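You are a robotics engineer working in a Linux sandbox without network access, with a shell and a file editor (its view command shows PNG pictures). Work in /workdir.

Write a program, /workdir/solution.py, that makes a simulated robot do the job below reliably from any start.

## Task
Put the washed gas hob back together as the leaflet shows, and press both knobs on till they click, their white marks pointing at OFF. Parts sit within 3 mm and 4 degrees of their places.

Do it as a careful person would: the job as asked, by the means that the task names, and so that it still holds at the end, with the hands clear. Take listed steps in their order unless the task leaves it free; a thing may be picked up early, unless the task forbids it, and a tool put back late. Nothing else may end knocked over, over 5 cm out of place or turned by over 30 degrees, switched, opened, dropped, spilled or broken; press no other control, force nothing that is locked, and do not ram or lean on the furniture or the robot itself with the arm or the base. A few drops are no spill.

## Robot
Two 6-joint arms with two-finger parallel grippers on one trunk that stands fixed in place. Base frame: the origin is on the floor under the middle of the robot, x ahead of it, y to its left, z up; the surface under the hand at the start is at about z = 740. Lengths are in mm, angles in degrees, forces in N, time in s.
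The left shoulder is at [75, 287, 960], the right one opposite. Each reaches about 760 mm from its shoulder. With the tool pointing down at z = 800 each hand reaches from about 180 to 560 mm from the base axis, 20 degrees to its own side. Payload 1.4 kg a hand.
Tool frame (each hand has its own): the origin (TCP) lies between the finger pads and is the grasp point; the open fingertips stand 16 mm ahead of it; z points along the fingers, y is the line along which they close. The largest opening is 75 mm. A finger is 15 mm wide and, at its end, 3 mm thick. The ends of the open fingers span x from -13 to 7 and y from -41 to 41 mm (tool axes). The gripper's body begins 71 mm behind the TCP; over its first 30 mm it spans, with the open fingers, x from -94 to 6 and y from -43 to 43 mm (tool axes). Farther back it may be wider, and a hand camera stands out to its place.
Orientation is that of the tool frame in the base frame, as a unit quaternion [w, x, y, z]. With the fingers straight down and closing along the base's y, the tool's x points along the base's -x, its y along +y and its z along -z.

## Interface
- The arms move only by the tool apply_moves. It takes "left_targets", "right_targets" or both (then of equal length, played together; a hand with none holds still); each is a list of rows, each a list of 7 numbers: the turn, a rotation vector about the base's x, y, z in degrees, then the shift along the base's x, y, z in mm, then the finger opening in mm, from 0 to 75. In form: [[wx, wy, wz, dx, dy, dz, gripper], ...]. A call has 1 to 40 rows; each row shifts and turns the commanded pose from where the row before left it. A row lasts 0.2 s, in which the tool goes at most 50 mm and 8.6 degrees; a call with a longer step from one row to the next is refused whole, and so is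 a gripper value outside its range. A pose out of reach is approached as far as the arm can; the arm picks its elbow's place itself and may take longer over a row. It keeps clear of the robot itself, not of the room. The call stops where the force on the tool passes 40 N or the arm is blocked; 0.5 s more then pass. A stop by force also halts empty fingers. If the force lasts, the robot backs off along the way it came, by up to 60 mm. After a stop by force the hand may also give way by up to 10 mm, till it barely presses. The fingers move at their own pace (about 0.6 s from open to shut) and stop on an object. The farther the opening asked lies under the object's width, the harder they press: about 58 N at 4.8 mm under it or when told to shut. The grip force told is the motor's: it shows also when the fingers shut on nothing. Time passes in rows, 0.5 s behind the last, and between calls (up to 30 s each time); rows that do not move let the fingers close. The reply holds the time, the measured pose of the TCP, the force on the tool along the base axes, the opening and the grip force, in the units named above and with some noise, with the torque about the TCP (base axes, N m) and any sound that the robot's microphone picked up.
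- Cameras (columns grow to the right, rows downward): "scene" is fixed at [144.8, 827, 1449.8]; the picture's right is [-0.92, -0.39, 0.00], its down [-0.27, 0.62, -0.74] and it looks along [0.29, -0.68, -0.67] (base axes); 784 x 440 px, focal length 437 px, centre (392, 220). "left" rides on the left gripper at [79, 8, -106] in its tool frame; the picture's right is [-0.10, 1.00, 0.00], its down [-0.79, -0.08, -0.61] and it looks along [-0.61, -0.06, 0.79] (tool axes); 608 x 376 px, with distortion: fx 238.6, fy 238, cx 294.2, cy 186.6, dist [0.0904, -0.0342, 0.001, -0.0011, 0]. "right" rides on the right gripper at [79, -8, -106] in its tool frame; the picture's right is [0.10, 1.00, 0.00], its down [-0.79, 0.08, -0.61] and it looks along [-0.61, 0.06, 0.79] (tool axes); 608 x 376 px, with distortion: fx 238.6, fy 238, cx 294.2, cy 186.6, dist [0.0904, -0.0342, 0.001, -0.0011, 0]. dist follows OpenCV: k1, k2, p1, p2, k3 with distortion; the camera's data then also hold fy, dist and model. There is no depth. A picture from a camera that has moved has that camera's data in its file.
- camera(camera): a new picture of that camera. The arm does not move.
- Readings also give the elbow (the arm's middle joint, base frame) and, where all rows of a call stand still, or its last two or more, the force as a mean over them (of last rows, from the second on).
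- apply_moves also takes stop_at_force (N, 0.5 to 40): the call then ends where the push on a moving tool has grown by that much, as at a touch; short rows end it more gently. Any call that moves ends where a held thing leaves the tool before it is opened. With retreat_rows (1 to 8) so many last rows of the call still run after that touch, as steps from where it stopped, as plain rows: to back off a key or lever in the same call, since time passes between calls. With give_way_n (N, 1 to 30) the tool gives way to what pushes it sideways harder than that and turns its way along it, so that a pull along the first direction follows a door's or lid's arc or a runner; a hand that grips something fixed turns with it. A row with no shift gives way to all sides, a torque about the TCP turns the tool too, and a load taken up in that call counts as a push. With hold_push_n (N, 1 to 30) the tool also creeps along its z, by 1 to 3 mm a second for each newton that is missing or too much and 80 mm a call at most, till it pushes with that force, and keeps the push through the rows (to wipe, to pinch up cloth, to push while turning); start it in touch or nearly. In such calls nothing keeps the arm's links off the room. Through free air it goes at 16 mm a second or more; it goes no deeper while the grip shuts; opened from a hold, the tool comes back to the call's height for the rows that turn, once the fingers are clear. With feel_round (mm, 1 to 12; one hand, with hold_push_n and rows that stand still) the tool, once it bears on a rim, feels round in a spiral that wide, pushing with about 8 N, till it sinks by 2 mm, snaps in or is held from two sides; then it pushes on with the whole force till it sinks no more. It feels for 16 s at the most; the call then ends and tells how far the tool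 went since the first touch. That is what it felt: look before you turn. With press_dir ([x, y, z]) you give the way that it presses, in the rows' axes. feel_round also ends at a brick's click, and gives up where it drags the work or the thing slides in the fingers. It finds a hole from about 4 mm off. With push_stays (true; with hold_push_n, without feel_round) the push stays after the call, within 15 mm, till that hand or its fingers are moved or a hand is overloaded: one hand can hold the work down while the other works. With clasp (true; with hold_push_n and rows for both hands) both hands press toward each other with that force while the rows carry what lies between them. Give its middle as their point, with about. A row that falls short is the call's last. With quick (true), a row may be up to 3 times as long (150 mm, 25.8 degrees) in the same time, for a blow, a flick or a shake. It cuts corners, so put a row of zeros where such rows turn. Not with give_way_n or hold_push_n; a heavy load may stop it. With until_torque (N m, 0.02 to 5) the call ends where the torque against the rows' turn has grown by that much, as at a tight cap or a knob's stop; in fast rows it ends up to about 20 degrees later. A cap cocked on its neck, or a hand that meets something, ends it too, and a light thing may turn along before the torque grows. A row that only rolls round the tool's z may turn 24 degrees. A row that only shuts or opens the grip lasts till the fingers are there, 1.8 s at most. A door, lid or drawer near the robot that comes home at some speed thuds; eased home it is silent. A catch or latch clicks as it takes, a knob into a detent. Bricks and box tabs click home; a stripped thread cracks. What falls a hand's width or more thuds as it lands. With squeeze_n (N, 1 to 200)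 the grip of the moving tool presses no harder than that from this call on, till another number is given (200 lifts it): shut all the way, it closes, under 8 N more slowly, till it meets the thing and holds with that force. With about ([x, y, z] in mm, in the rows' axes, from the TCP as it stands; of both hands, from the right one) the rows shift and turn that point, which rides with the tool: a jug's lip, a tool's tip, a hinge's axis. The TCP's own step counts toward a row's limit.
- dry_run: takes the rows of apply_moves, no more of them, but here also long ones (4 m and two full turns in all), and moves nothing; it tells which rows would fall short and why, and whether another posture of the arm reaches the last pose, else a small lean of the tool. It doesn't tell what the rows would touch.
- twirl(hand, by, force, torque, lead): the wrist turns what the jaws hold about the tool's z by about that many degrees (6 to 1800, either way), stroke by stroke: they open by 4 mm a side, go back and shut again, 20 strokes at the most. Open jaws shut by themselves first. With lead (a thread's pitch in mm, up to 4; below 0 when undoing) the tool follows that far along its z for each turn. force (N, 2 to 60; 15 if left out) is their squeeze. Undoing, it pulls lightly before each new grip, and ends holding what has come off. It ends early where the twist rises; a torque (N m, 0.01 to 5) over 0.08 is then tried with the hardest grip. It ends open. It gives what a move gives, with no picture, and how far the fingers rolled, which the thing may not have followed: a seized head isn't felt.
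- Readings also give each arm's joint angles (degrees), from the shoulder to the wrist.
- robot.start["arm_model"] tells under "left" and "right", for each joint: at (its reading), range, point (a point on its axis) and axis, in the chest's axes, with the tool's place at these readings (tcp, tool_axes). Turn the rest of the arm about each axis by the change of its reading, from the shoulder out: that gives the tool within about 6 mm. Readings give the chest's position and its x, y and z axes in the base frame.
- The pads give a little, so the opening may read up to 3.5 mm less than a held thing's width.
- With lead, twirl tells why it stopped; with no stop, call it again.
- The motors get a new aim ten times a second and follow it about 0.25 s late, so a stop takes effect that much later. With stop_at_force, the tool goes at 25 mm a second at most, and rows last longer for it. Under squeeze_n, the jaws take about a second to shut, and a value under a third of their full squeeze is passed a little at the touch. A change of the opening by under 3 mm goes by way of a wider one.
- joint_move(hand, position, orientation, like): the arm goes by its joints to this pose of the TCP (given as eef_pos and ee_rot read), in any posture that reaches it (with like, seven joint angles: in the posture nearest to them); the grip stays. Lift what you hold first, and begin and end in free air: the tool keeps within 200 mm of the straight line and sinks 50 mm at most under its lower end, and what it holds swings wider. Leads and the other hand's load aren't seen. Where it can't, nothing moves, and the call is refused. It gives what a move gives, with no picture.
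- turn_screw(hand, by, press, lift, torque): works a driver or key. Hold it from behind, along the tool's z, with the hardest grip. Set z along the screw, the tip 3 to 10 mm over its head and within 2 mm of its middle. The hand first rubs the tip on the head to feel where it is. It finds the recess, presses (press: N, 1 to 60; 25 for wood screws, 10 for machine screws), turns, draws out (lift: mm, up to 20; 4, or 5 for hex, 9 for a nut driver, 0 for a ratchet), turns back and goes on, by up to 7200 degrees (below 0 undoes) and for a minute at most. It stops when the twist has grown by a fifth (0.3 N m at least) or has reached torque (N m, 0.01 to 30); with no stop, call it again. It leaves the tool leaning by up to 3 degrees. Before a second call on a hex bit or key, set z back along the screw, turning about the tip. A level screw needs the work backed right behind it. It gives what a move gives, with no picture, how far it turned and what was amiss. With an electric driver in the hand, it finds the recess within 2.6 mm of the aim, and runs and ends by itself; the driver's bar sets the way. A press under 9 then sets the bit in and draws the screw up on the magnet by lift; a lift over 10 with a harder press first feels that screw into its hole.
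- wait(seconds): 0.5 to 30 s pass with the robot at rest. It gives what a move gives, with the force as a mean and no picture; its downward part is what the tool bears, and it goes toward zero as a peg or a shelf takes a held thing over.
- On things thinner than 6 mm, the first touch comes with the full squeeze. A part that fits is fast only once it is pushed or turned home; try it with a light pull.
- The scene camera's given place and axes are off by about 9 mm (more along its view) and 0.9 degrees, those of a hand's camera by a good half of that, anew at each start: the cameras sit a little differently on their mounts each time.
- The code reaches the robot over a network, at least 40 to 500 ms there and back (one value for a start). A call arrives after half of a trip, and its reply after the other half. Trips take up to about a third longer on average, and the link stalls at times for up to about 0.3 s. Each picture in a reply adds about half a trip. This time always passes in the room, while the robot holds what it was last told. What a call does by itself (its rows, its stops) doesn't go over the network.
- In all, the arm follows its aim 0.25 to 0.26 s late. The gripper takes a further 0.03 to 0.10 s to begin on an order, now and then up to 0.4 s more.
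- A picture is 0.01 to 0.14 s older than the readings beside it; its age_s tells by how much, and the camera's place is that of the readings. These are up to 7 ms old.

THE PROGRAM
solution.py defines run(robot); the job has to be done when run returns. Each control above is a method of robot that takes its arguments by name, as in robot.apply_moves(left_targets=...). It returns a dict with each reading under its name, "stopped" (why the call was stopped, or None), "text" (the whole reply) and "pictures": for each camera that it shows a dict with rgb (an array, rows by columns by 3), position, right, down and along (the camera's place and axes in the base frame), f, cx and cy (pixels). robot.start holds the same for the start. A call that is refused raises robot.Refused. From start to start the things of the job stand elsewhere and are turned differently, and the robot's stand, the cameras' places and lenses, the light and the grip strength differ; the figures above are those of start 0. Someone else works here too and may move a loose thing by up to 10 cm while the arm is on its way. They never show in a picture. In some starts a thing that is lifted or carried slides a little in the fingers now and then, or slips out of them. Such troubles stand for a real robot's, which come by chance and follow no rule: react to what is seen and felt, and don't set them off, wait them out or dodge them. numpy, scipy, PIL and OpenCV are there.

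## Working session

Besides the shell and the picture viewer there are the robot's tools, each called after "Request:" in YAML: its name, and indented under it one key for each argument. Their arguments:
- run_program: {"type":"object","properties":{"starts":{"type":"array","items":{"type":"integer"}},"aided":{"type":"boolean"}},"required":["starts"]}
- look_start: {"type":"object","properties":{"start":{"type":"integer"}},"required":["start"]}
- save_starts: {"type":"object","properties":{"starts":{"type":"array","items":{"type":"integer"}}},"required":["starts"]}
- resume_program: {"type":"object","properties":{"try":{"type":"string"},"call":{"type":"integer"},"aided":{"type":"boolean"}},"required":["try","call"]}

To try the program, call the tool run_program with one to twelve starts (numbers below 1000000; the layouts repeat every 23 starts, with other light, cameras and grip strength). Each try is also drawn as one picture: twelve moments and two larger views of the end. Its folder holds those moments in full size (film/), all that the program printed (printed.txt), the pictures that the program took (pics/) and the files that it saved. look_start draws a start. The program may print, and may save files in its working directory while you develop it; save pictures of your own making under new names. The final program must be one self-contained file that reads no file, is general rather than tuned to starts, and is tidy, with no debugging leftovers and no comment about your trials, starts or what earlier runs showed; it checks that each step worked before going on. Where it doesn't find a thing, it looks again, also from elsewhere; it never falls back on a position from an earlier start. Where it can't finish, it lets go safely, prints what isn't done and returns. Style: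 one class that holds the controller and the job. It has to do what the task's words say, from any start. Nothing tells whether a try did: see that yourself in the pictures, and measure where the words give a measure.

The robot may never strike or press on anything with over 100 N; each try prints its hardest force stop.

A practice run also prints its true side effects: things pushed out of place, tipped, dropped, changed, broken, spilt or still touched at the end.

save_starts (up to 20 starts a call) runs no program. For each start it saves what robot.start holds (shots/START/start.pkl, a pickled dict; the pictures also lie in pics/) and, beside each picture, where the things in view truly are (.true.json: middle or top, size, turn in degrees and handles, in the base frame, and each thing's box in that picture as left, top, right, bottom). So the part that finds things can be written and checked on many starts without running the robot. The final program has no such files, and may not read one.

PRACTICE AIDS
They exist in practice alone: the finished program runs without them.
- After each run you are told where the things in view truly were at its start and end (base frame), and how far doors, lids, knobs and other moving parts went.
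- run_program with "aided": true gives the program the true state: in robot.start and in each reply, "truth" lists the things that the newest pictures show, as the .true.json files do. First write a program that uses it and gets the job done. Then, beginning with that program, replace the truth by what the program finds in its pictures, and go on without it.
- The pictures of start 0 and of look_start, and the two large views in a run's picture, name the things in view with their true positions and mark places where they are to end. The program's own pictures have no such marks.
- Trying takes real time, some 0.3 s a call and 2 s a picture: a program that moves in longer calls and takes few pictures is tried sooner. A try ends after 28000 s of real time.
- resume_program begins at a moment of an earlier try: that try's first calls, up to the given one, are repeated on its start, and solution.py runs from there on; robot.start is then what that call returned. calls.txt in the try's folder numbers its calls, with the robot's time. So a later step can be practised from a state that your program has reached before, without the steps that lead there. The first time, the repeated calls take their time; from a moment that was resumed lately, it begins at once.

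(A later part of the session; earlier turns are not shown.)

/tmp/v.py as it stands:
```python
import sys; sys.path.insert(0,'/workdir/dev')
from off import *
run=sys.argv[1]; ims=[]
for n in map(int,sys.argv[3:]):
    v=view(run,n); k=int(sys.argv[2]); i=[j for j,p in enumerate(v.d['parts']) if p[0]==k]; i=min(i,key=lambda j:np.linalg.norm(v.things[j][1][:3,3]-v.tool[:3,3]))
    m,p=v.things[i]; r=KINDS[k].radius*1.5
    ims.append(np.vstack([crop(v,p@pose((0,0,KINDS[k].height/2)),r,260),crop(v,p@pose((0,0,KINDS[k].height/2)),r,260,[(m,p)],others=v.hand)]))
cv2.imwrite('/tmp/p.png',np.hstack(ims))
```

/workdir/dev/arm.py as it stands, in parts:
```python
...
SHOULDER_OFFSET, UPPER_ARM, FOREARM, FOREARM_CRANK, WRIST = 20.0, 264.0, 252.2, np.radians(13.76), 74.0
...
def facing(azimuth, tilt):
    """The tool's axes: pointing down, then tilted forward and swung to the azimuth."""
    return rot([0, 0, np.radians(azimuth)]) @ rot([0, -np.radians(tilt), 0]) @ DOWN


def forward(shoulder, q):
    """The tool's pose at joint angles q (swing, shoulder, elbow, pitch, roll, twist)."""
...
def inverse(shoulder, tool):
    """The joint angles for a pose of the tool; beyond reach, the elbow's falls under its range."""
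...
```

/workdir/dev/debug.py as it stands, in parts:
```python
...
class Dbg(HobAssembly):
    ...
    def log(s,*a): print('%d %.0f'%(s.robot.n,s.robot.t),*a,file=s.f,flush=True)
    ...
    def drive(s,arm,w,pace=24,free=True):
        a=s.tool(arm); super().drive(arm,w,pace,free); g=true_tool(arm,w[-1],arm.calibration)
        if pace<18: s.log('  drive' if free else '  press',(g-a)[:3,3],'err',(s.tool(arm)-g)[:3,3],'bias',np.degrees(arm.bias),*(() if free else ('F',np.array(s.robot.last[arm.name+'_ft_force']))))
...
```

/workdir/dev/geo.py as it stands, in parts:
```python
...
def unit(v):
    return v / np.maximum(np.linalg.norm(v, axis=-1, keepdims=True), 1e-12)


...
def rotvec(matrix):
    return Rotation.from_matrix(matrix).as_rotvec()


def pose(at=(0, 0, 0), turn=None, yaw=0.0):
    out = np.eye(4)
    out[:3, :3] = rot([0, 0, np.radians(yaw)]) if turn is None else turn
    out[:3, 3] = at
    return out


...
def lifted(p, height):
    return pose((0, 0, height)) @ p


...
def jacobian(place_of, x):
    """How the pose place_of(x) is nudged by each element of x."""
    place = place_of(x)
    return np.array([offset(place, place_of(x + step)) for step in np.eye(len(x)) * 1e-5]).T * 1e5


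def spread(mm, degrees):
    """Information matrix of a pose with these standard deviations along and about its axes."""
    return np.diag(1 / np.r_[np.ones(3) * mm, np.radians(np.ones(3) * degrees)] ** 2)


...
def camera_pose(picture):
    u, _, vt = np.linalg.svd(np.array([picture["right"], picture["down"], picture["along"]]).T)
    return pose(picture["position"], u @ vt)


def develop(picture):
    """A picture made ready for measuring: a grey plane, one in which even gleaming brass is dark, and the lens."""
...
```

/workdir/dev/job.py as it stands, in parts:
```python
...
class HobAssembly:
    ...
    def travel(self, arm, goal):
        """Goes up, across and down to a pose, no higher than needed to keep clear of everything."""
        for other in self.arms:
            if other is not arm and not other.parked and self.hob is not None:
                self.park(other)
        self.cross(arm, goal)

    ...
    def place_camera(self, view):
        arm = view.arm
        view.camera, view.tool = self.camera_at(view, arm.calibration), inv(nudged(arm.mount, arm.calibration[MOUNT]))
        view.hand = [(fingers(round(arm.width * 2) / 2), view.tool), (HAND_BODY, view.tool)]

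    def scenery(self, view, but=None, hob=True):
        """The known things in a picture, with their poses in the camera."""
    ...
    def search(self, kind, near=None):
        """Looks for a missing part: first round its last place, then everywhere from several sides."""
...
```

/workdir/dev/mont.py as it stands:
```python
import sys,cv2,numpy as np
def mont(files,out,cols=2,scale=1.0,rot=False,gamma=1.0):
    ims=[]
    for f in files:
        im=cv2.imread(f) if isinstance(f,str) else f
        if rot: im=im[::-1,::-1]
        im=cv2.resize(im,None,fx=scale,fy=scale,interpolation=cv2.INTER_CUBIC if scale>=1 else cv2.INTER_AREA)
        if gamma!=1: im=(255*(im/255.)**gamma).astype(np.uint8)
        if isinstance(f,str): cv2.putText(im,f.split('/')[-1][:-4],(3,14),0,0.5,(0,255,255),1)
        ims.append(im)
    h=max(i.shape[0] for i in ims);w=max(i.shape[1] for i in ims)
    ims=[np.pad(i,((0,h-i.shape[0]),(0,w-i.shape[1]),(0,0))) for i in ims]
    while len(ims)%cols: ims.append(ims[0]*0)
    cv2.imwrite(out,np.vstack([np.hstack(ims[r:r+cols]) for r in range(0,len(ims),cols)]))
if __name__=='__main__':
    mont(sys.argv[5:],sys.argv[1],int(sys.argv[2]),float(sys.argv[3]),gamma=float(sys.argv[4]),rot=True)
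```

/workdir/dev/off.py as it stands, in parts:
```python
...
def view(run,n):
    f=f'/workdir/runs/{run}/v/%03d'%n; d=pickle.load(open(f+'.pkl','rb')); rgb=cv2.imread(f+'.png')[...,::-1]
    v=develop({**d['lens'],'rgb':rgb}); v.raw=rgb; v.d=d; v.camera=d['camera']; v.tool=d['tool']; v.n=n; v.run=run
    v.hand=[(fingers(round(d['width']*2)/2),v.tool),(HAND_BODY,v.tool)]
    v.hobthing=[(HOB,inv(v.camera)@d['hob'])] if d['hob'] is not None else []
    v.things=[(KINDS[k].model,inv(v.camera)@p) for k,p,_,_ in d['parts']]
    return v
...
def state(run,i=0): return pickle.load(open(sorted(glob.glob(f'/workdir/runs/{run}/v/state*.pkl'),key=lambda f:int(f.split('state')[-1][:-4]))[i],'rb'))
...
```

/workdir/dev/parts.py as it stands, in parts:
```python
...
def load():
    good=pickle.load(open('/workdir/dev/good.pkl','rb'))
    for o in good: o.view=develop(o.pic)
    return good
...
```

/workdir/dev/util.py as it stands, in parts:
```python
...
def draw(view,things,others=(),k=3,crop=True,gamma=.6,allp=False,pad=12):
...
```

```bash
cd /workdir; cat > /tmp/fr3.py <<'E'
import sys; sys.path.insert(0,'/workdir/dev')
from job import *
import pickle
np.set_printoptions(precision=2,suppress=True,linewidth=200)
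def levers(q):
    upper, fore, hand = np.sin([q[1], q[1] + q[2] - FOREARM_CRANK, q[1] + q[2] + q[3]])
    return np.array([upper + fore + .4 * hand, fore + .4 * hand, hand])
def rates(q):
    T=forward(0,q); J=jacobian(lambda x:forward(0,x),q); R=T[:3,:3]; J=np.kron(np.eye(2),R)@J
    rad=np.array([np.cos(q[0]),np.sin(q[0]),0]); return np.array([rad@J[:3],J[2],200*np.array([0,1,1,1,0,0])])[:,1:4]
for runs in (['021_start8'],['021_start21'],['021_start1'],['021_start8','021_start21','021_start1']):
  for sides in ((1,),(-1,)) if len(runs)==1 else ((1,-1),):
    R=[x for run in runs for i,x in enumerate(pickle.load(open(f'/workdir/runs/{run}/rec.pkl','rb'))) if x['side'] in sides and i%7]
    A=[];b=[]
    for x in R:
        M=rates(x['q']); st=np.degrees(x['q']-x['before'])[1:4]; want=np.degrees(x['aim']-x['before'])[1:4]
        s=np.clip(want/.8,-1,1); L=levers(x['q']); L0=L-[1.8,1,.5]
        F=np.hstack([np.diag(s),np.diag(s*L0)[:,:1],np.eye(3),np.diag(L0)[:,:1]])
        A.append(M@F*np.pi/180); b.append(M@(x['aim']-x['q'])[1:4])
    A=np.array(A);b=np.array(b); p=np.linalg.lstsq(A.reshape(-1,A.shape[2]),b.ravel(),rcond=None)[0]; res=b-A@p
    far=np.array([levers(x['q'])[0]>1.9 for x in R])
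    print(runs,sides,'lag',p[:3],'slope %.2f'%p[3],'bias',p[4:7],'slope %.2f'%p[7],'res near',res[~far].std(0),'far',res[far].std(0))
print([levers(x['q'])[0].round(2) for x in R[:36:6]])
for x,r in list(zip(R,res))[18:36]: print(np.degrees(x['aim']-x['before'])[1:4].round(1),r)
E
python3 /tmp/fr3.py; for r in 020_start3 020_start17 020_start8; do echo $r; grep -A1 "fingers 0" runs/$r/log.txt | grep drive | sed -E 's/.*err//' | tr -s ' ' | cut -d']' -f1 | tr '\n' ' '; echo; done
```

```text
['021_start8'] (1,) lag [0.76 0.34 0.51] slope 0.19 bias [-0.12  0.   -0.09] slope -0.06 res near [1.13 0.86 0.92] far [1.46 4.   2.18]
['021_start8'] (-1,) lag [0.71 0.32 0.54] slope 0.38 bias [-0.14  0.08 -0.1 ] slope 0.11 res near [1.01 1.2  0.97] far [1.23 3.3  1.74]
['021_start21'] (1,) lag [0.72 0.31 0.41] slope 0.44 bias [-0.1  -0.07 -0.07] slope -0.01 res near [1.2  1.39 1.04] far [1.57 2.36 1.55]
['021_start21'] (-1,) lag [0.73 0.17 0.49] slope 0.43 bias [-0.19 -0.01 -0.03] slope 0.13 res near [1.36 1.62 1.13] far [1.48 3.69 1.85]
['021_start1'] (1,) lag [0.73 0.18 0.47] slope 0.20 bias [-0.16  0.   -0.03] slope 0.10 res near [1.03 1.54 1.09] far [1.44 3.31 1.68]
['021_start1'] (-1,) lag [0.67 0.45 0.43] slope 0.19 bias [-0.11  0.03 -0.13] slope 0.02 res near [1.04 1.08 0.83] far [1.12 2.69 1.23]
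['021_start8', '021_start21', '021_start1'] (1, -1) lag [0.72 0.29 0.47] slope 0.31 bias [-0.14  0.01 -0.07] slope 0.04 res near [1.15 1.31 1.  ] far [1.45 3.42 1.82]
[np.float64(1.07), np.float64(1.55), np.float64(1.84), np.float64(1.98), np.float64(2.11), np.float64(2.14)]
[-4.6  0.3 -6.6] [ 1.56  6.45 -4.65]
[ 2.8 -3.5 -1.9] [-1.52 -2.43  1.18]
[-4.5  0.3  5.3] [-0.43 -0.97  0.43]
[-0.9  5.4  0.3] [-1.63 -7.15  2.23]
[ 4.4  1.2 -6.5] [-0.12  2.18 -0.61]
[-4.7 -4.5 -0.5] [-0.08 -0.35  0.29]
[-3.7 -1.  -6. ] [-1.81 -4.52  2.82]
[ 4.5 -5.5  0. ] [ 1.93  2.66 -1.56]
[-4.1 -1.1  6.1] [ 1.01 -0.23 -1.11]
[-1.1  5.3 -0.3] [-1.52 -7.37  3.09]
[ 4.7  0.4 -6.1] [-0.11 -3.67  0.95]
[-4.  -4.8 -0.7] [ 0.11  4.98 -1.65]
[-5.2  0.4 -6.7] [ 3.71  7.37 -5.34]
[ 3.7 -4.8 -1.8] [-0.65 -0.49  0.03]
[-4.5  0.2  5.2] [ 0.05  1.78 -0.92]
[-1.2  5.4  0.1] [ 0.03 -1.08 -0.19]
[ 4.1  0.6 -6.4] [ 2.28  2.48 -2.62]
[-4.3 -4.8 -1.3] [-0.5   2.13 -0.58]
020_start3
 [-4.1 -3. -5.7  [-2.7 0.3 -1.8  [ -2.2 8.6 -15.   [ -2.3 -7.5 -19.3  [-4.1 2.2 -1.5  [ -6.6 2.4 -13.2  [-1.8 -1.6 -2.3  [ -7.1 -0.9 -18.5  [-15.2 1.4 -15.   [-0.8 3.7 -2.6  [-3. -2.4 -4.3  [-0.3 3.3 -1.4  [-3.6 -0.5 -3.6 
020_start17
 [-3.4 -0.4 -2.8  [-0.6 1.1 -1.1  [ 1.7 2.4 -2.4  [-1.4 0.1 -1.1  [ 0.7 1.5 -0.9  [-5.5 2. -8.2  [-2.2 -1.2 -1.1  [-12.3 -3.7 -14.9  [-12.2 -0. -16.3  [ 0.4 -5.6 -8.5  [ 0.2 -5.2 -6.5  [-0.8 3.8 -2.6  [-4.6 -0.4 -2.4 
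020_start8
 [-5.3 0.4 -6.5  [-6.7 1.1 -7.8  [ -4.3 7.3 -19.4  [-6.1 0.6 -8.3  [ -4.8 -2.9 -10.7  [-4.6 -1.2 -6.4  [ -6.5 -2.3 -15.8  [ -5.7 -2.6 -15.2  [-2.4 1.2 0.8  [-8.3 3.4 -7.8  [-7.6 3.9 -6.6  [-5.2 -1.9 -4.9  [ -5.8 -1.4 -15.4  [-5.2 -1.3 -5.2  [ -7. -0.2 -18.8  [ -7.4 -0.4 -17.8 
```

```bash
cd /workdir; cat > /tmp/h.py <<'E'
import sys; sys.path.insert(0,'/workdir/dev')
from off import *
import re
run=sys.argv[1]
L=[l for l in open(f'/workdir/runs/{run}/log.txt') if ' look ' in l]
bad=[int(l.split()[3]) for l in L if float(l.split()[6])<.6 and int(l.split()[7])>25] 
print(len(L),bad)
for n in bad[:int(sys.argv[2])]:
    v=view(run,n); m,p=v.hobthing[0]; oth=v.hand+v.things
    f0=fit(v,m,p,spread(.5,.1),oth,(2,)); 
    # prior round the tool
    f=fit(v,m,p,spread(8,1.5),oth,(12,8,5,3,2,2))
    T=v.camera@v.tool; T2=v.d['hob']@inv(f.place)@v.tool
    print(n,v.d['arm'],'share %.2f -> %.2f n %d'%(f0.share,f.share,f.count),'tool moved',(T2-T)[:3,3].round(1),np.degrees(rotvec(T2[:3,:3]@T[:3,:3].T)).round(2),'age',v.d['lens'].get('age_s'),'q',np.degrees(v.d['q']).round())
E
python3 /tmp/h.py 020_start8 22;  python3 /tmp/h.py 020_start3 12
```

```text
288 [26, 60, 63, 67, 83, 108, 112, 148, 183, 188, 189, 190, 191, 192, 193, 194, 195, 196, 197, 198, 199, 200, 201, 202, 203, 204, 205, 206, 207, 208, 209, 210, 211, 212, 213, 214, 215, 216, 217, 234, 240, 252, 254]
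26 right share 0.26 -> 0.93 n 418 tool moved [-3.5  1.1 -1.2] [0.09 0.16 0.19] age 0.08 q [23. 64. 36. 54.  4. 37.]
60 right share 0.25 -> 0.81 n 315 tool moved [ 1.7 -1.4  1.2] [-0.03 -0.08 -0.1 ] age 0.083 q [31. 45. 82. 15.  1. -2.]
63 right share 0.49 -> 0.82 n 254 tool moved [-2.5 -0.4  0.8] [ 0.06 -0.33 -0.02] age 0.083 q [17. 68. 30. 47.  4.  1.]
67 right share 0.18 -> 0.78 n 245 tool moved [-6.8 -2.3 -1.9] [-0.02  0.15  0.02] age 0.087 q [17. 71. 25. 50.  4.  1.]
83 right share 0.34 -> 0.85 n 246 tool moved [ 0.8 -2.3  0.5] [ 0.03 -0.02 -0.25] age 0.083 q [17. 58. 55. 24.  4.  0.]
108 right share 0.46 -> 0.82 n 266 tool moved [-2.7 -0.6  0.1] [ 0.02 -0.14 -0.02] age 0.109 q [18. 67. 30. 46.  3.  0.]
112 right share 0.48 -> 0.86 n 249 tool moved [-3.  -0.7  0.5] [ 0.1  -0.17  0.03] age 0.081 q [17. 68. 29. 47.  3.  0.]
148 right share 0.33 -> 0.84 n 127 tool moved [-1.8  0.8 -1.6] [ 0.53 -0.39  0.12] age 0.105 q [23. 70. 29. 68. 41. 73.]
183 right share 0.19 -> 0.82 n 177 tool moved [ 1.2 -1.9  1. ] [ 0.06 -0.17 -0.22] age 0.106 q [ 21.  62.  48.  32. -18. -27.]
188 right share 0.24 -> 0.84 n 212 tool moved [-5.9 -2.1 -1.8] [ 0.   -0.2  -0.09] age 0.092 q [17. 71. 25. 51.  4.  0.]
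189 right share 0.24 -> 0.82 n 199 tool moved [-5.  -4.2 -0.9] [-0.03 -0.05 -0.27] age 0.088 q [17. 71. 26. 48.  3.  0.]
190 right share 0.23 -> 0.81 n 214 tool moved [-1.4 -0.7  4.7] [ 0.21 -0.85 -0.07] age 0.086 q [17. 71. 29. 46.  3.  0.]
191 right share 0.24 -> 0.85 n 232 tool moved [-4.6 -1.7 -1.9] [-0.02  0.03 -0.02] age 0.081 q [18. 69. 27. 47.  3. -0.]
192 right share 0.26 -> 0.78 n 200 tool moved [-2.6 -0.4 -2. ] [-0.07  0.15  0.06] age 0.094 q [17. 69. 31. 44.  4. -0.]
193 right share 0.24 -> 0.85 n 202 tool moved [-4.2 -1.5 -0.1] [ 0.   -0.11 -0.03] age 0.11 q [17. 70. 27. 47.  4.  0.]
194 right share 0.24 -> 0.89 n 254 tool moved [-4.9 -2.4 -4. ] [-0.15  0.39 -0.1 ] age 0.087 q [17. 68. 28. 47.  4.  0.]
195 right share 0.27 -> 0.82 n 213 tool moved [-3.  -1.3 -1.4] [-0.02  0.11 -0.01] age 0.107 q [17. 69. 30. 45.  4.  0.]
196 right share 0.29 -> 0.80 n 203 tool moved [-2.  -0.9 -1.9] [-0.04  0.15 -0.09] age 0.09 q [17. 68. 33. 42.  4. -0.]
197 right share 0.23 -> 0.91 n 252 tool moved [-5.6 -2.  -2.8] [-0.04  0.09 -0.04] age 0.1 q [17. 69. 26. 50.  3.  0.]
198 right share 0.23 -> 0.88 n 252 tool moved [-7.9 -2.4 -2.8] [-0.03  0.05  0.01] age 0.108 q [17. 70. 24. 48.  3.  0.]
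199 right share 0.18 -> 0.90 n 233 tool moved [-8.7 -2.9 -3.2] [-0.03  0.16 -0.04] age 0.098 q [17. 71. 23. 49.  3.  0.]
200 right share 0.17 -> 0.86 n 213 tool moved [-9.3 -2.7 -2.5] [-0.01  0.07  0.04] age 0.099 q [17. 72. 23. 49.  3.  0.]
155 [81, 122, 137, 138]
81 right share 0.44 -> 0.92 n 49 tool moved [ 3.   4.5 -3.7] [ 0.44 -0.12  0.08] age 0.037 q [ 36.  10. 143.  14.   6.  23.]
122 left share 0.90 -> 0.98 n 68 tool moved [ 1.3  1.  -0.8] [-0.09  0.25 -0.47] age 0.023 q [-53.  32. 111.  24.   0.   2.]
137 left share 0.49 -> 0.66 n 44 tool moved [-0.6  2.   3.3] [ 0.47  0.78 -0.07] age 0.014 q [-47.  25. 128.  23. -12. -85.]
138 left share 0.52 -> 0.69 n 45 tool moved [-0.5  2.2  4.4] [0.47 1.1  0.05] age 0.03 q [-48.  26. 127.  24. -12. -84.]
```

```bash
cd /workdir; cat > /tmp/full.py <<'E'
import sys; sys.path.insert(0,'/workdir/dev')
from off import *
run=sys.argv[1]; ims=[]
for n in map(int,sys.argv[2:]):
    v=view(run,n); im=draw(v,v.hobthing+v.things,others=v.hand,k=2,crop=False); im=cv2.resize(im,None,fx=.65,fy=.65,interpolation=cv2.INTER_AREA); cv2.putText(im,str(n),(3,14),0,.5,(0,255,255),1); ims.append(im)
if len(ims)%2: ims.append(0*ims[0])
cv2.imwrite('/tmp/p.png',np.vstack([np.hstack(ims[i:i+2]) for i in range(0,len(ims),2)]))
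E
python3 /tmp/full.py 020_start8 66 67 192 200; W=150 dev/lg 020_start8 446 470 | grep -v "load q"|head -40
```

```text
446 look 187 right hob 0.79 203 innov [0.7 0.2 0.8 | 0 0 -0.1]
446 PUT small burner cap True
447 cross right [646.4 -114. 869.6] err [-10.7 -2.4 -21.2]
448 look 188 right hob 0.22 66 innov [-0.1 -0.6 0.1 | 0.1 0 -0.0]
449 drive [11.4 5.4 4.6] err [-3.8 -1.1 -6.4] bias [0.2 -1.2 1.1 -1.8 0. 0.]
450 look 189 right hob 0.25 57 innov [0 0 0 | 0 0 -0.0]
451 drive [4.5 -2.7 5.6] err [-3.6 1.8 -13.6] bias [0.2 -2.1 1.2 -1.9 0. 0.]
452 look 190 right hob 0.25 70 innov [0 0 0 | 0 0 -0.0]
453 drive [3.5 0.2 15.1] err [-1.4 2.4 7.4] bias [0.1 -1.9 1.7 -2.6 0. 0.]
454 look 191 right hob 0.27 75 innov [0 0 0 | 0 0 -0.0]
455 drive [0.1 -0. -9.] err [-0.5 -2.9 -8.4] bias [0.1 -1.9 0.4 -1.7 0. 0.]
456 look 192 right hob 0.24 57 innov [0 0 0 | 0 0 -0.0]
457 drive [1.6 0.2 8.1] err [1. 0.1 -0.9] bias [0.1 -2.7 1.8 -2.4 0. 0.]
458 look 193 right hob 0.31 84 innov [0 0 0 | 0 0 -0.0]
458 trim [-1.4 0.1] None
459 drive [-1.3 0. 0.1] err [-1.9 -0.2 10.1] bias [0.1 -2.7 1.8 -2.6 0. 0.]
460 look 194 right hob 0.24 68 innov [0 0 0 | 0 0 -0.0]
461 drive [2.2 0.3 -8.7] err [0.4 -0.9 2.3] bias [0.1 -2.7 1.4 -2.4 0. 0.]
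462 look 195 right hob 0.29 80 innov [0 0 0 | 0 0 -0.0]
463 press [-2.9 -1.4 -23.4] err [3.9 1.8 11.3] bias [0.1 -2.7 1.4 -2.4 0. 0.] F [6.9 1.8 -1.6]
464 look 196 right hob 0.27 72 innov [0 0 0 | 0 0 -0.0]
465 drive [-5.7 -2.7 21.1] err [-2.3 1.3 3.9] bias [0.1 -1.3 -1. -1.4 0.1 0.]
466 look 197 right hob 0.22 68 innov [0 0 0 | 0 0 -0.0]
467 drive [7.2 2.8 -15.1] err [4.3 0.7 14.2] bias [0.1 -0.8 -0.5 -1.4 0.1 0.]
468 look 198 right hob 0.21 66 innov [0 0 0 | 0 0 -0.0]
469 drive [-4.4 -1.3 -15.] err [-1.1 0. 2.8] bias [0.1 -0.5 -1. -1.3 0.1 0.]
470 look 199 right hob 0.16 43 innov [0 0 0 | 0 0 -0.0]
470 trim [1.8 0.2] None
```

View /tmp/p.png

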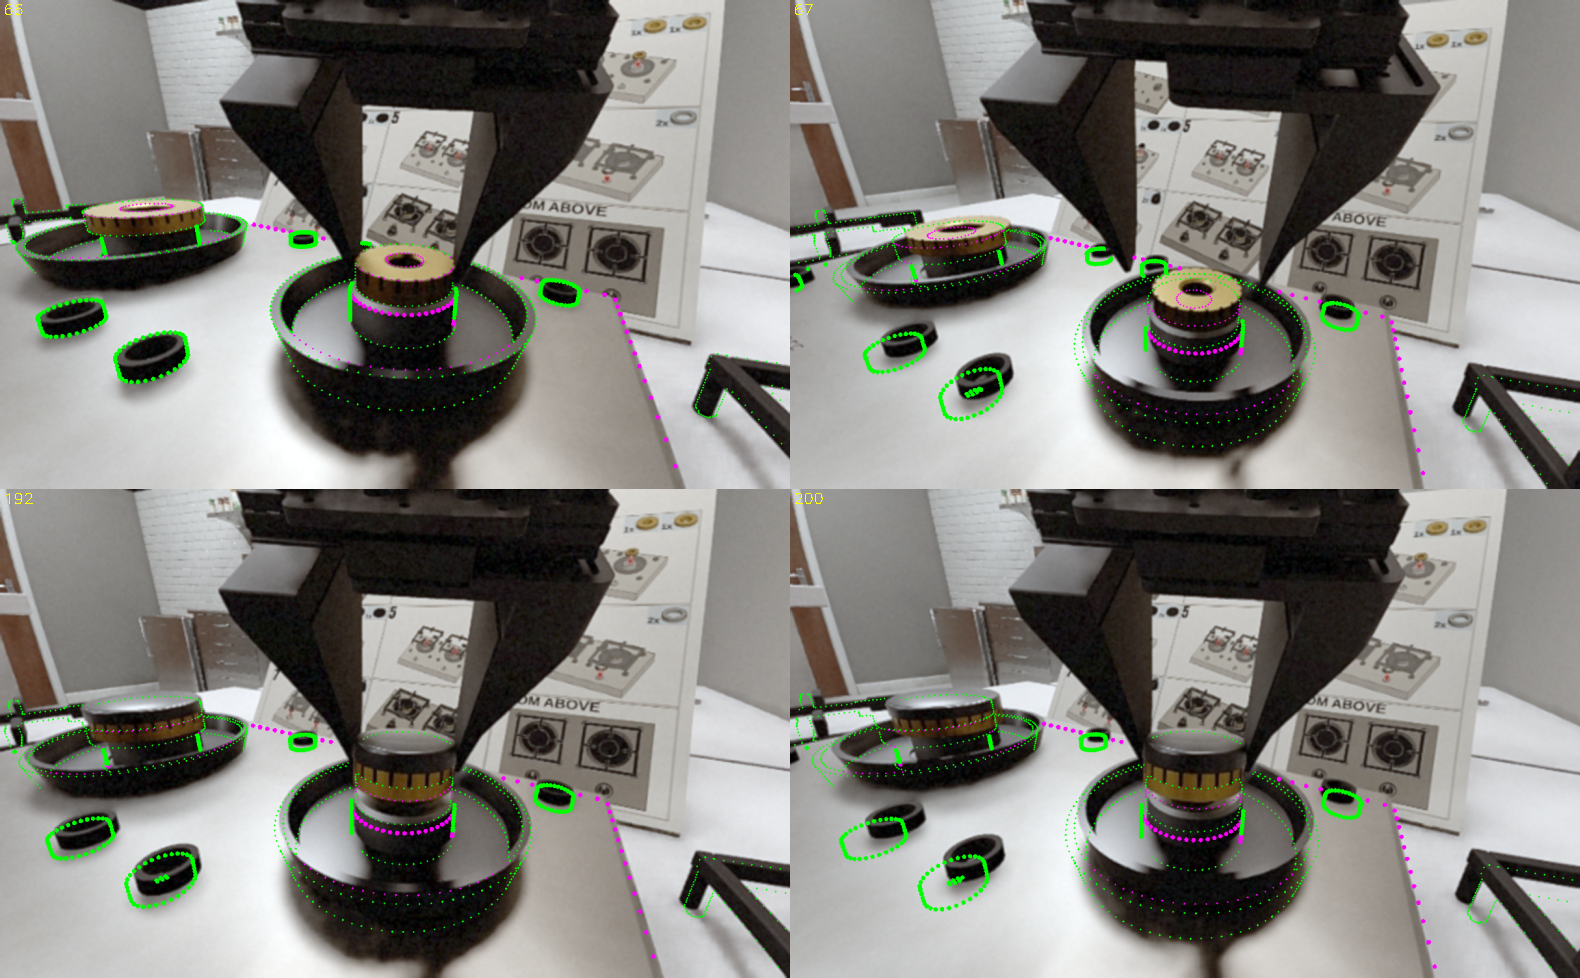

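```bash
cd /workdir; cat > /tmp/h2.py <<'E'
import sys; sys.path.insert(0,'/workdir/dev')
from off import *
run='020_start8'; st=state(run,3); arm=SimpleNamespace(**st['arms'][1])
for n in (26,59,61,64,66,67,68,108,192,198,200):
    v=view(run,n); m,p=v.hobthing[0]; oth=v.hand+v.things
    f=fit(v,m,p,spread(8,1.5),oth,(12,8,5,3,2,2))
    T=v.camera@v.tool; T2=v.d['hob']@inv(f.place)@v.tool; R=camera_pose(v.d['lens'])@inv(arm.mount); F=forward(arm.shoulder,v.d['q'])
    print(n,'q',np.degrees(v.d['q']).round(1),'fwd-read',(F-R)[:3,3].round(1),'model-read',(T-R)[:3,3].round(1),'seen-read',(T2-R)[:3,3].round(1))
E
python3 /tmp/h2.py; python3 -c "
import pickle,numpy as np
s=pickle.load(open('/workdir/shots/8/start.pkl','rb'))
for j in s['arm_model']['right']['joints'] if 'joints' in s['arm_model']['right'] else s['arm_model']['right'].items(): print(j)
print(s['right_joint angles'])"
```

```text
26 q [23.  63.6 35.7 54.1  4.4 36.8] fwd-read [ 0. -0.  0.] model-read [-2.3 -7.7 -3.6] seen-read [-5.8 -6.6 -4.9]
59 q [30.9 41.9 78.7 22.1  1.2 -2. ] fwd-read [-0. -0.  0.] model-read [-2.7 -7.3 -6.8] seen-read [-2.8 -7.3 -6.8]
61 q [30.8 45.4 82.  15.6  2.6 -2.1] fwd-read [ 0. -0.  0.] model-read [-2.1 -8.4 -6.7] seen-read [-1.9 -8.5 -6.6]
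64 q [17.  66.3 37.5 39.5  3.7  0.7] fwd-read [0. 0. 0.] model-read [-7.  -5.6 -8.4] seen-read [-7.1 -5.4 -8.5]
66 q [17.1 66.6 38.9 37.5  3.8  0.7] fwd-read [0. 0. 0.] model-read [-6.4 -7.3 -7.3] seen-read [-6.5 -7.2 -7.2]
67 q [17.1 70.8 24.8 50.   3.9  0.7] fwd-read [-0.  0.  0.] model-read [-6.3 -7.5 -7.4] seen-read [-13.1  -9.8  -9.3]
68 q [ 21.2  59.7  45.2  35.3 -17.9 -26.5] fwd-read [-0. -0.  0.] model-read [-6.4 -4.6 -7.7] seen-read [-6.3 -4.6 -7.8]
108 q [17.6 67.3 30.4 45.7  3.1  0.5] fwd-read [-0. -0.  0.] model-read [-5.  -8.6 -7.5] seen-read [-7.7 -9.2 -7.4]
192 q [16.9 68.8 31.3 44.   3.8 -0.1] fwd-read [-0. -0.  0.] model-read [-6.3 -5.7 -6.5] seen-read [-9.  -6.2 -8.5]
198 q [17.4 70.2 24.2 48.   2.8  0.4] fwd-read [ 0. -0.  0.] model-read [-5.4 -7.7 -6.5] seen-read [-13.4 -10.1  -9.3]
200 q [17.4 72.2 23.4 49.4  2.9  0.3] fwd-read [ 0.  0. -0.] model-read [-5.8 -8.  -7. ] seen-read [-15.1 -10.7  -9.5]
('at', [-4.59, 12.35, 0.0, 90.87, 76.49, 89.63, -5.17])
('range', [[-148.0, 173.0], [-88.0, 118.0], [0.0, 0.0], [2.0, 175.0], [-88.0, 88.0], [2.0, 178.0], [-118.0, 118.0]])
('point', [[60.0, -300.0, -40.9], [79.9, -301.6, 0.0], [79.9, -301.6, 0.0], [136.2, -306.1, 257.9], [387.6, -326.3, 260.3], [427.4, -329.5, 186.5], [388.2, -326.1, 151.0]])
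('axis', [[0.0, 0.0, 1.0], [0.08, 0.9968, 0.0], [0.0, 0.0, 0.0], [0.08, 0.9968, 0.0], [0.08, 0.9968, 0.0], [-0.9968, 0.08, -0.0051], [0.0056, 0.006, -1.0]])
('slides', [False, False, False, False, False, False, False])
('tcp', [345.0, -325.8, 19.7])
('tool_axes', [[-0.9999, -0.0102, -0.0057], [-0.0102, 0.9999, 0.006], [0.0056, 0.006, -1.0]])
[-4.6, 12.4, 0.0, 90.9, 76.5, 89.6, -5.2]
```

```bash
cd /workdir; ls runs/020_start8/v/state*; cat > solution.py <<'E'
import sys; sys.path.insert(0,'/workdir/dev')
from debug import *
def run(robot):
    d=Dbg(robot,('020_start8',31)); arm=d.arms[1]; arm.opening=60
    d.travel(arm,pose((600,-110,890),facing(19,34)))
    for e in (50,40,33,27,22,17,27,40):
        q=np.radians([17,66+(40-e)*.5-4,e,38+(40-e)*.5+4,3,0]); d.drive(arm,[q],pace=12,free=False); r=d.robot.last
        for k in range(2):
            p=d.robot.camera(camera='right'); pic=p['pictures']['right']; v=develop(pic); R=camera_pose(pic)@inv(arm.mount); v.arm,v.q=arm,inverse(arm.shoulder,R); d.place_camera(v)
            f=fit(v,HOB,inv(v.camera)@d.hob,spread(8,1.5),d.scenery(v,hob=False),(12,8,5,3,2,2)); T2=d.hob@inv(f.place)@v.tool
            d.log(e,'read q',r['right_joint angles'],'view q',np.degrees(v.q),'cam-eef',R[:3,3]-r['right_eef_pos'],'share %.2f'%f.share,'seen-read',(T2-R)[:3,3],'chest',r['chest position'],'F',r['right_ft_force'])
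E
```

```text
runs/020_start8/v/state123.pkl
runs/020_start8/v/state31.pkl
runs/020_start8/v/state360.pkl
runs/020_start8/v/state409.pkl
runs/020_start8/v/state53.pkl
runs/020_start8/v/state546.pkl
runs/020_start8/v/state97.pkl
```

Request:
resume_program:
  try: "020_start8"
  call: 31
  aided: true

```text
start 8: the program ran to its end; ended at 96 s after 25 calls; force stops 0; side effects: none; picture: runs/022_start8/film.png
truly, at the start (base frame, mm): gas hob middle [621.0, -15.0, 776.0], turned -90.0 degrees; drip ring middle [484.0, 338.0, 748.0], turned -165.0 degrees; large burner crown middle [430.0, -268.0, 749.0], turned -96.0 degrees; large burner cap middle [402.0, 188.0, 748.0], turned 7.0 degrees; pan support middle [659.0, 299.0, 765.0], turned -108.0 degrees; knob bezel middle [442.0, 89.0, 744.0], turned 140.0 degrees; drip ring middle [492.0, -433.0, 748.0], turned -106.0 degrees; small burner crown middle [502.0, 224.0, 749.0], turned 45.0 degrees; small burner cap middle [443.0, -186.0, 748.0], turned -61.0 degrees; pan support middle [676.0, -327.0, 765.0], turned 101.0 degrees; knob bezel middle [417.0, -103.0, 744.0], turned 168.0 degrees; hob knob middle [433.0, 11.0, 755.0], turned 160.0 degrees; hob knob middle [527.0, -305.0, 755.0], turned 165.0 degrees
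truly, at the end (base frame, mm): gas hob middle [621.0, -15.0, 776.0], turned -90.0 degrees; drip ring middle [484.0, 338.0, 748.0], turned -165.0 degrees; large burner crown middle [430.0, -268.0, 749.0], turned -96.0 degrees; large burner cap middle [402.0, 188.0, 748.0], turned 7.0 degrees; pan support middle [659.0, 299.0, 765.0], turned -108.0 degrees; knob bezel middle [442.0, 89.0, 744.0], turned 140.0 degrees; drip ring middle [492.0, -433.0, 748.0], turned -106.0 degrees; small burner crown middle [502.0, 224.0, 749.0], turned 45.0 degrees; small burner cap middle [443.0, -186.0, 748.0], turned -61.0 degrees; pan support middle [676.0, -327.0, 765.0], turned 101.0 degrees; knob bezel middle [417.0, -103.0, 744.0], turned 168.0 degrees; hob knob middle [433.0, 11.0, 755.0], turned 160.0 degrees; hob knob middle [527.0, -305.0, 755.0], turned 165.0 degrees; leaflet middle [886.0, -51.0, 873.0], turned -88.0 degrees
```

```bash
cd /workdir; grep "read q" runs/022*/log.txt | tr -s ' ' | cut -c1-220
```

```text
34 80 50 read q [16.9, 56.7, 0.0, 50.6, 36.9, 86.9, -0.2] view q [16.9 56.5 50.8 36.7 3.1 0.2] cam-eef [0.5 0.1 0.2] share 0.96 seen-read [-5.3 -4.9 -5.9] chest [-0.1, -0.1, 959.9] F [-5.2, -1.3, -0.1]
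35 80 50 read q [16.9, 56.7, 0.0, 50.6, 36.9, 86.9, -0.2] view q [16.9 56.5 50.8 36.7 3.1 0.2] cam-eef [0.5 0.1 0.2] share 0.96 seen-read [-5.3 -4.9 -5.9] chest [-0.1, -0.1, 959.9] F [-5.2, -1.3, -0.1]
37 82 40 read q [17.3, 62.1, 0.0, 39.6, 42.6, 87.1, -0.2] view q [17.2 61.9 39.9 42.3 3. 0.2] cam-eef [0.6 0. 0.2] share 0.96 seen-read [-5. -8.2 -6.2] chest [-0.1, -0.1, 959.9] F [-6.4, -2.2, -0.5]
38 82 40 read q [17.3, 62.1, 0.0, 39.6, 42.6, 87.1, -0.2] view q [17.2 61.9 40. 42.3 3. 0.2] cam-eef [0.6 0. 0.2] share 0.96 seen-read [-5. -8.2 -6.2] chest [-0.1, -0.1, 959.9] F [-6.4, -2.2, -0.5]
40 84 33 read q [16.8, 65.8, 0.0, 32.5, 46.2, 86.7, -0.2] view q [16.7 65.6 32.8 46. 3.4 0.2] cam-eef [ 0.6 -0. 0.1] share 0.96 seen-read [-7.7 -5.2 -6.6] chest [-0.1, -0.1, 959.9] F [-7.8, -2.1, -1.8]
41 84 33 read q [16.8, 65.8, 0.0, 32.5, 46.2, 86.7, -0.2] view q [16.7 65.6 32.7 46. 3.4 0.2] cam-eef [ 0.6 -0. 0.2] share 0.96 seen-read [-7.6 -5.2 -6.7] chest [-0.1, -0.1, 959.9] F [-7.8, -2.1, -1.8]
43 86 27 read q [17.1, 69.5, 0.0, 24.8, 50.2, 87.1, -0.2] view q [17.1 69.2 26.1 49.8 3. 0.2] cam-eef [-1.5 -0.3 -4.3] share 0.26 seen-read [-5.6 -8.5 -8.2] chest [-0.1, -0.1, 959.9] F [-5.5, -1.1, 0.3]
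44 86 27 read q [17.1, 69.5, 0.0, 24.8, 50.2, 87.1, -0.2] view q [17.1 69.3 25. 50. 3. 0.2] cam-eef [1. 0.3 0.5] share 0.42 seen-read [-6.3 -5.8 -5.6] chest [-0.1, -0.1, 959.9] F [-5.5, -1.1, 0.3]
46 88 22 read q [16.7, 77.7, 0.0, 16.9, 57.0, 87.1, -0.2] view q [16.7 77. 17.8 56.2 3. 0.2] cam-eef [2.3 0.4 2.7] share 0.21 seen-read [-6.9 -4.4 1.3] chest [-0.1, -0.1, 959.9] F [-1.2, 0.6, -3.1]
47 88 22 read q [16.7, 77.7, 0.0, 16.9, 57.0, 87.1, -0.2] view q [16.7 76.3 16.8 55.8 3. 0.2] cam-eef [ 8.4 2.3 16.1] share 0.21 seen-read [-5.4 -4.7 -1.8] chest [-0.1, -0.1, 959.9] F [-1.2, 0.6, -3.1]
49 91 17 read q [17.2, 76.1, 0.0, 14.1, 56.1, 87.1, -0.2] view q [17.2 73.8 16.8 54.4 3. 0.1] cam-eef [2.6 0.8 9.5] share 0.96 seen-read [-9.6 -9.9 -1.7] chest [-0.1, -0.1, 959.9] F [0.8, 0.2, -2.5]
50 91 17 read q [17.2, 76.1, 0.0, 14.1, 56.1, 87.1, -0.2] view q [17.2 73. 17.7 52.6 3. 0.1] cam-eef [ 8.1 2.7 16.2] share 0.34 seen-read [-8.5 -5.6 1.9] chest [-0.1, -0.1, 959.9] F [0.8, 0.2, -2.5]
52 93 27 read q [16.8, 71.0, 0.0, 20.7, 51.1, 87.2, -0.2] view q [16.7 69.9 22.3 50.4 2.9 0.2] cam-eef [0.2 0.2 3.1] share 0.06 seen-read [-4.5 -6.3 -6.2] chest [-0.1, -0.1, 959.9] F [-3.3, -0.3, -0.9]
53 93 27 read q [16.8, 71.0, 0.0, 20.7, 51.1, 87.2, -0.2] view q [16.7 69.2 21.6 50.3 2.9 0.2] cam-eef [ 3. 0.9 14.4] share 0.09 seen-read [ 0.7 -4.2 -8.6] chest [-0.1, -0.1, 959.9] F [-3.3, -0.3, -0.9]
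55 95 40 read q [17.2, 64.6, 0.0, 38.2, 43.9, 87.0, -0.1] view q [17.2 63.6 38.1 43.8 3.1 0.1] cam-eef [2.3 0.7 9.3] share 0.17 seen-read [-1.5 -7.1 -4.3] chest [-0.0, -0.1, 959.9] F [10.0, 2.1, -0.7]
56 95 40 read q [17.2, 64.6, 0.0, 38.2, 43.9, 87.0, -0.1] view q [17.2 63.3 37.7 43. 3.1 0.1] cam-eef [ 7.2 2.1 17. ] share 0.15 seen-read [-3.3 -7.8 -4.1] chest [-0.0, -0.1, 959.9] F [10.0, 2.1, -0.7]
```

```bash
cd /workdir
cat > /tmp/w.py <<'E'
import sys; sys.path.insert(0,'/workdir/dev')
from off import *
import re
def vec(s): return np.array([float(x) for x in s.split()])
res={}
for run in ('020_start3','020_start17','020_start8'):
    bias={}; 
    lines=open(f'/workdir/runs/{run}/log.txt').read().split('\n')
    for i,l in enumerate(lines):
        if ' PLAN ' in l: name=re.search(r'PLAN (.*) (left|right)',l).group(1)
        if ' look ' in l: n=int(l.split()[3])
        if 'drive' in l and 'fingers 0' in lines[i-1]:
            step,err,b=[vec(x) for x in re.findall(r'\[(.*?)\]',l)[:3]]
            q=pickle.load(open(f'/workdir/runs/{run}/v/%03d.pkl'%n,'rb'))['q']; T=forward(0,q); J=np.kron(np.eye(2),T[:3,:3])@jacobian(lambda x:forward(0,x),q)
            dq=inverse(0,lifted(T,25))-q; s=np.sign(dq); L=np.sin([q[1],q[1]+q[2]-FOREARM_CRANK,q[1]+q[2]+q[3]])@[1,1,.4]
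            true=np.radians([.24,.72+.31*(L-1.8),.3,.47,.41,.4])*s+np.radians([0,-.14,0,-.07,0,0]); used=FRICTION_LAG*s+np.radians(pb)
            e=err[2]-J[2]@(used-true)
            ahead=47 if 'support' in name else 0
            F=pose(T[:3,:3].T@(unit(T[:3,1]@np.array([[0,-1,0],[1,0,0],[0,0,0]]))*ahead)+[0,0,10]); J2=(np.kron(np.eye(2),T[:3,:3])@jacobian(lambda x:forward(0,x)@F,q))
            C=J[2]@(J2[2]/STIFFNESS); res.setdefault(name,[]).append('%.2f(%.1f)'%(-e/C,C))
        if 'bias' in l: pb=vec(re.search(r'bias \[(.*?)\]',l).group(1))
for k,v in res.items(): print(k,*v)
E
python3 /tmp/w.py; W=150 dev/lg 020_start8 361 380; python3 /tmp/v.py 020_start8 3 157 158 159
```

```text
drip ring 1.65(2.3) 1.32(1.1) 1.72(1.1) 1.19(0.8) 1.46(3.4) 1.27(3.5)
large burner crown 1.59(6.3) 0.06(5.1) 1.56(9.5)
small burner crown 1.31(8.9) 1.69(0.8) 1.64(3.3) 1.13(6.3) 0.21(7.8) 1.70(5.8) 0.91(9.4) 0.47(5.5)
large burner cap 2.01(1.0) 2.23(4.5) 2.64(0.6) 2.35(2.7) 1.50(3.6) 0.84(3.7)
small burner cap 1.84(1.0) 0.91(1.3) 0.92(4.5) 0.93(7.9) 1.25(3.9)
pan support 2.49(5.2) 3.82(3.4) 3.59(3.4) 3.53(3.7) 1.60(6.8) 1.48(8.9)
knob bezel 0.59(2.1) 1.29(2.7) 1.20(3.6) 0.87(2.6)
hob knob 0.97(1.5) 2.33(1.2) 1.00(1.9) 1.16(1.5)
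361 cross right [220. -389.1 1020.] err [0.3 -0.7 1.8]
362 cross left [396.4 189.4 799.1] err [0.3 -0.1 3.9]
363 look 154 left hob 0.88 285 innov [0.1 0.5 0.7 | -0.1 0.2 -0.1]
363 examine large burner cap q 0.74 share 0.74 n 53 [0.9 -0.7 0 | -0.2 -0.2 0.0]
364 drive [0.6 0.6 -21.3] err [-0.6 -1.2 2.6] bias [0. -0.4 0.3 -0.3 0. 0.]
365 drive [-0. -0.6 -19.6] err [1.9 0. 3.1] bias [0. -0.1 0.3 -0.3 0. 0.]
366 look 155 left hob 0.89 140 innov [0.2 -0.7 -0.1 | 0.1 0 0.1]
366 examine large burner cap q 0.69 share 0.69 n 50 [0.8 0.2 0.2 | 0 -0.2 0.0]
367 drive [-0.2 1.3 -2.7] err [-3.5 -1.7 0.7] bias [0.1 0.2 0.3 -0.4 0. 0.]
368 look 156 left hob 0.84 130 innov [0.1 -0.1 0 | 0 0 0.0]
368 examine large burner cap q 0.70 share 0.70 n 51 [-0.4 0.2 -0.1 | -0.1 -0.1 -0.0]
368 trim [3. 1.6] None
369 drive [2.5 0.6 1.] err [-0.6 0.8 -0.4] bias [0.1 0.2 0.3 -0.3 0.1 0.]
370 look 157 left hob 0.85 127 innov [0.1 -0.2 0 | 0 0 0.0]
370 examine large burner cap q 0.70 share 0.70 n 51 [-0.2 0.2 0.1 | 0 -0.1 -0.0]
371 fingers 0 57.4 moved [0.3 0.5 -0.]
372 drive [-0.4 -0.9 24.7] err [-8.3 3.4 -7.8] bias [0.1 -0.2 0. -0.8 0.1 0.]
373 look 158 left hob 0.89 213 innov [0.1 0 0 | 0 0.1 -0.0]
373 load q 0.95 0.00 [-0.4 0.1 -0.3 | 0.2 0.5 0.0] 
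373 PUT large burner cap True
374 REPLY ['stopped in row 13 (left hand): the held thing left the tool; the commanded pose is now the measured one']
374 TROUBLE the left arm was stopped: stopped in row 13 (left hand): the held thing left the tool; the commanded pose is now the measured one
374 RECOVER left large burner cap 0.0
375 fingers 14.0 14.1 moved [-2.5 1.4 -1.9]
376 drive [-0. 0. 40.] err [-0.8 0.8 2.5] bias [0.1 0.4 -0.6 -0.2 0.1 0.]
376 RECOVER right None 57.8
376 SEARCH large burner cap [444.3 171.5 803.5]
377 cross left [387. 192. 972.6] err [1.7 2.4 -0.2]
378 look 159 left hob 0.91 531 innov [-0.1 0.1 -0.1 | 0 -0.1 0.0]
378 found large burner cap [433.6 195.4 739.9] yaw -0 q 0.89
378 collect 0.4s missing []
378 PLAN large burner cap left grip (0, 0, 0) tilt 40 az 10 -> -31 cost 3.3 final [654.4 74.4 814.] 0.2s
379 cross left [426.5 194.1 799.2] err [3.9 1.7 5.1]
380 look 160 left hob 0.92 325 innov [0.4 -0.5 -0.5 | 0.2 0 0.1]
380 examine large burner cap q 0.74 share 0.74 n 53 [0.4 0.2 0.2 | 0 -0.2 0.0]Traceback (most recent call last):
  File "/tmp/v.py", line 5, in <module>
    v=view(run,n); k=int(sys.argv[2]); i=[j for j,p in enumerate(v.d['parts']) if p[0]==k]; i=min(i,key=lambda j:np.linalg.norm(v.things[j][1][:3,3]-v.tool[:3,3]))
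                                                                                              ~~~^^^^^^^^^^^^^^^^^^^^^^^^^^^^^^^^^^^^^^^^^^^^^^^^^^^^^^^^^^^^^^^^^^
ValueError: min() iterable argument is empty
```

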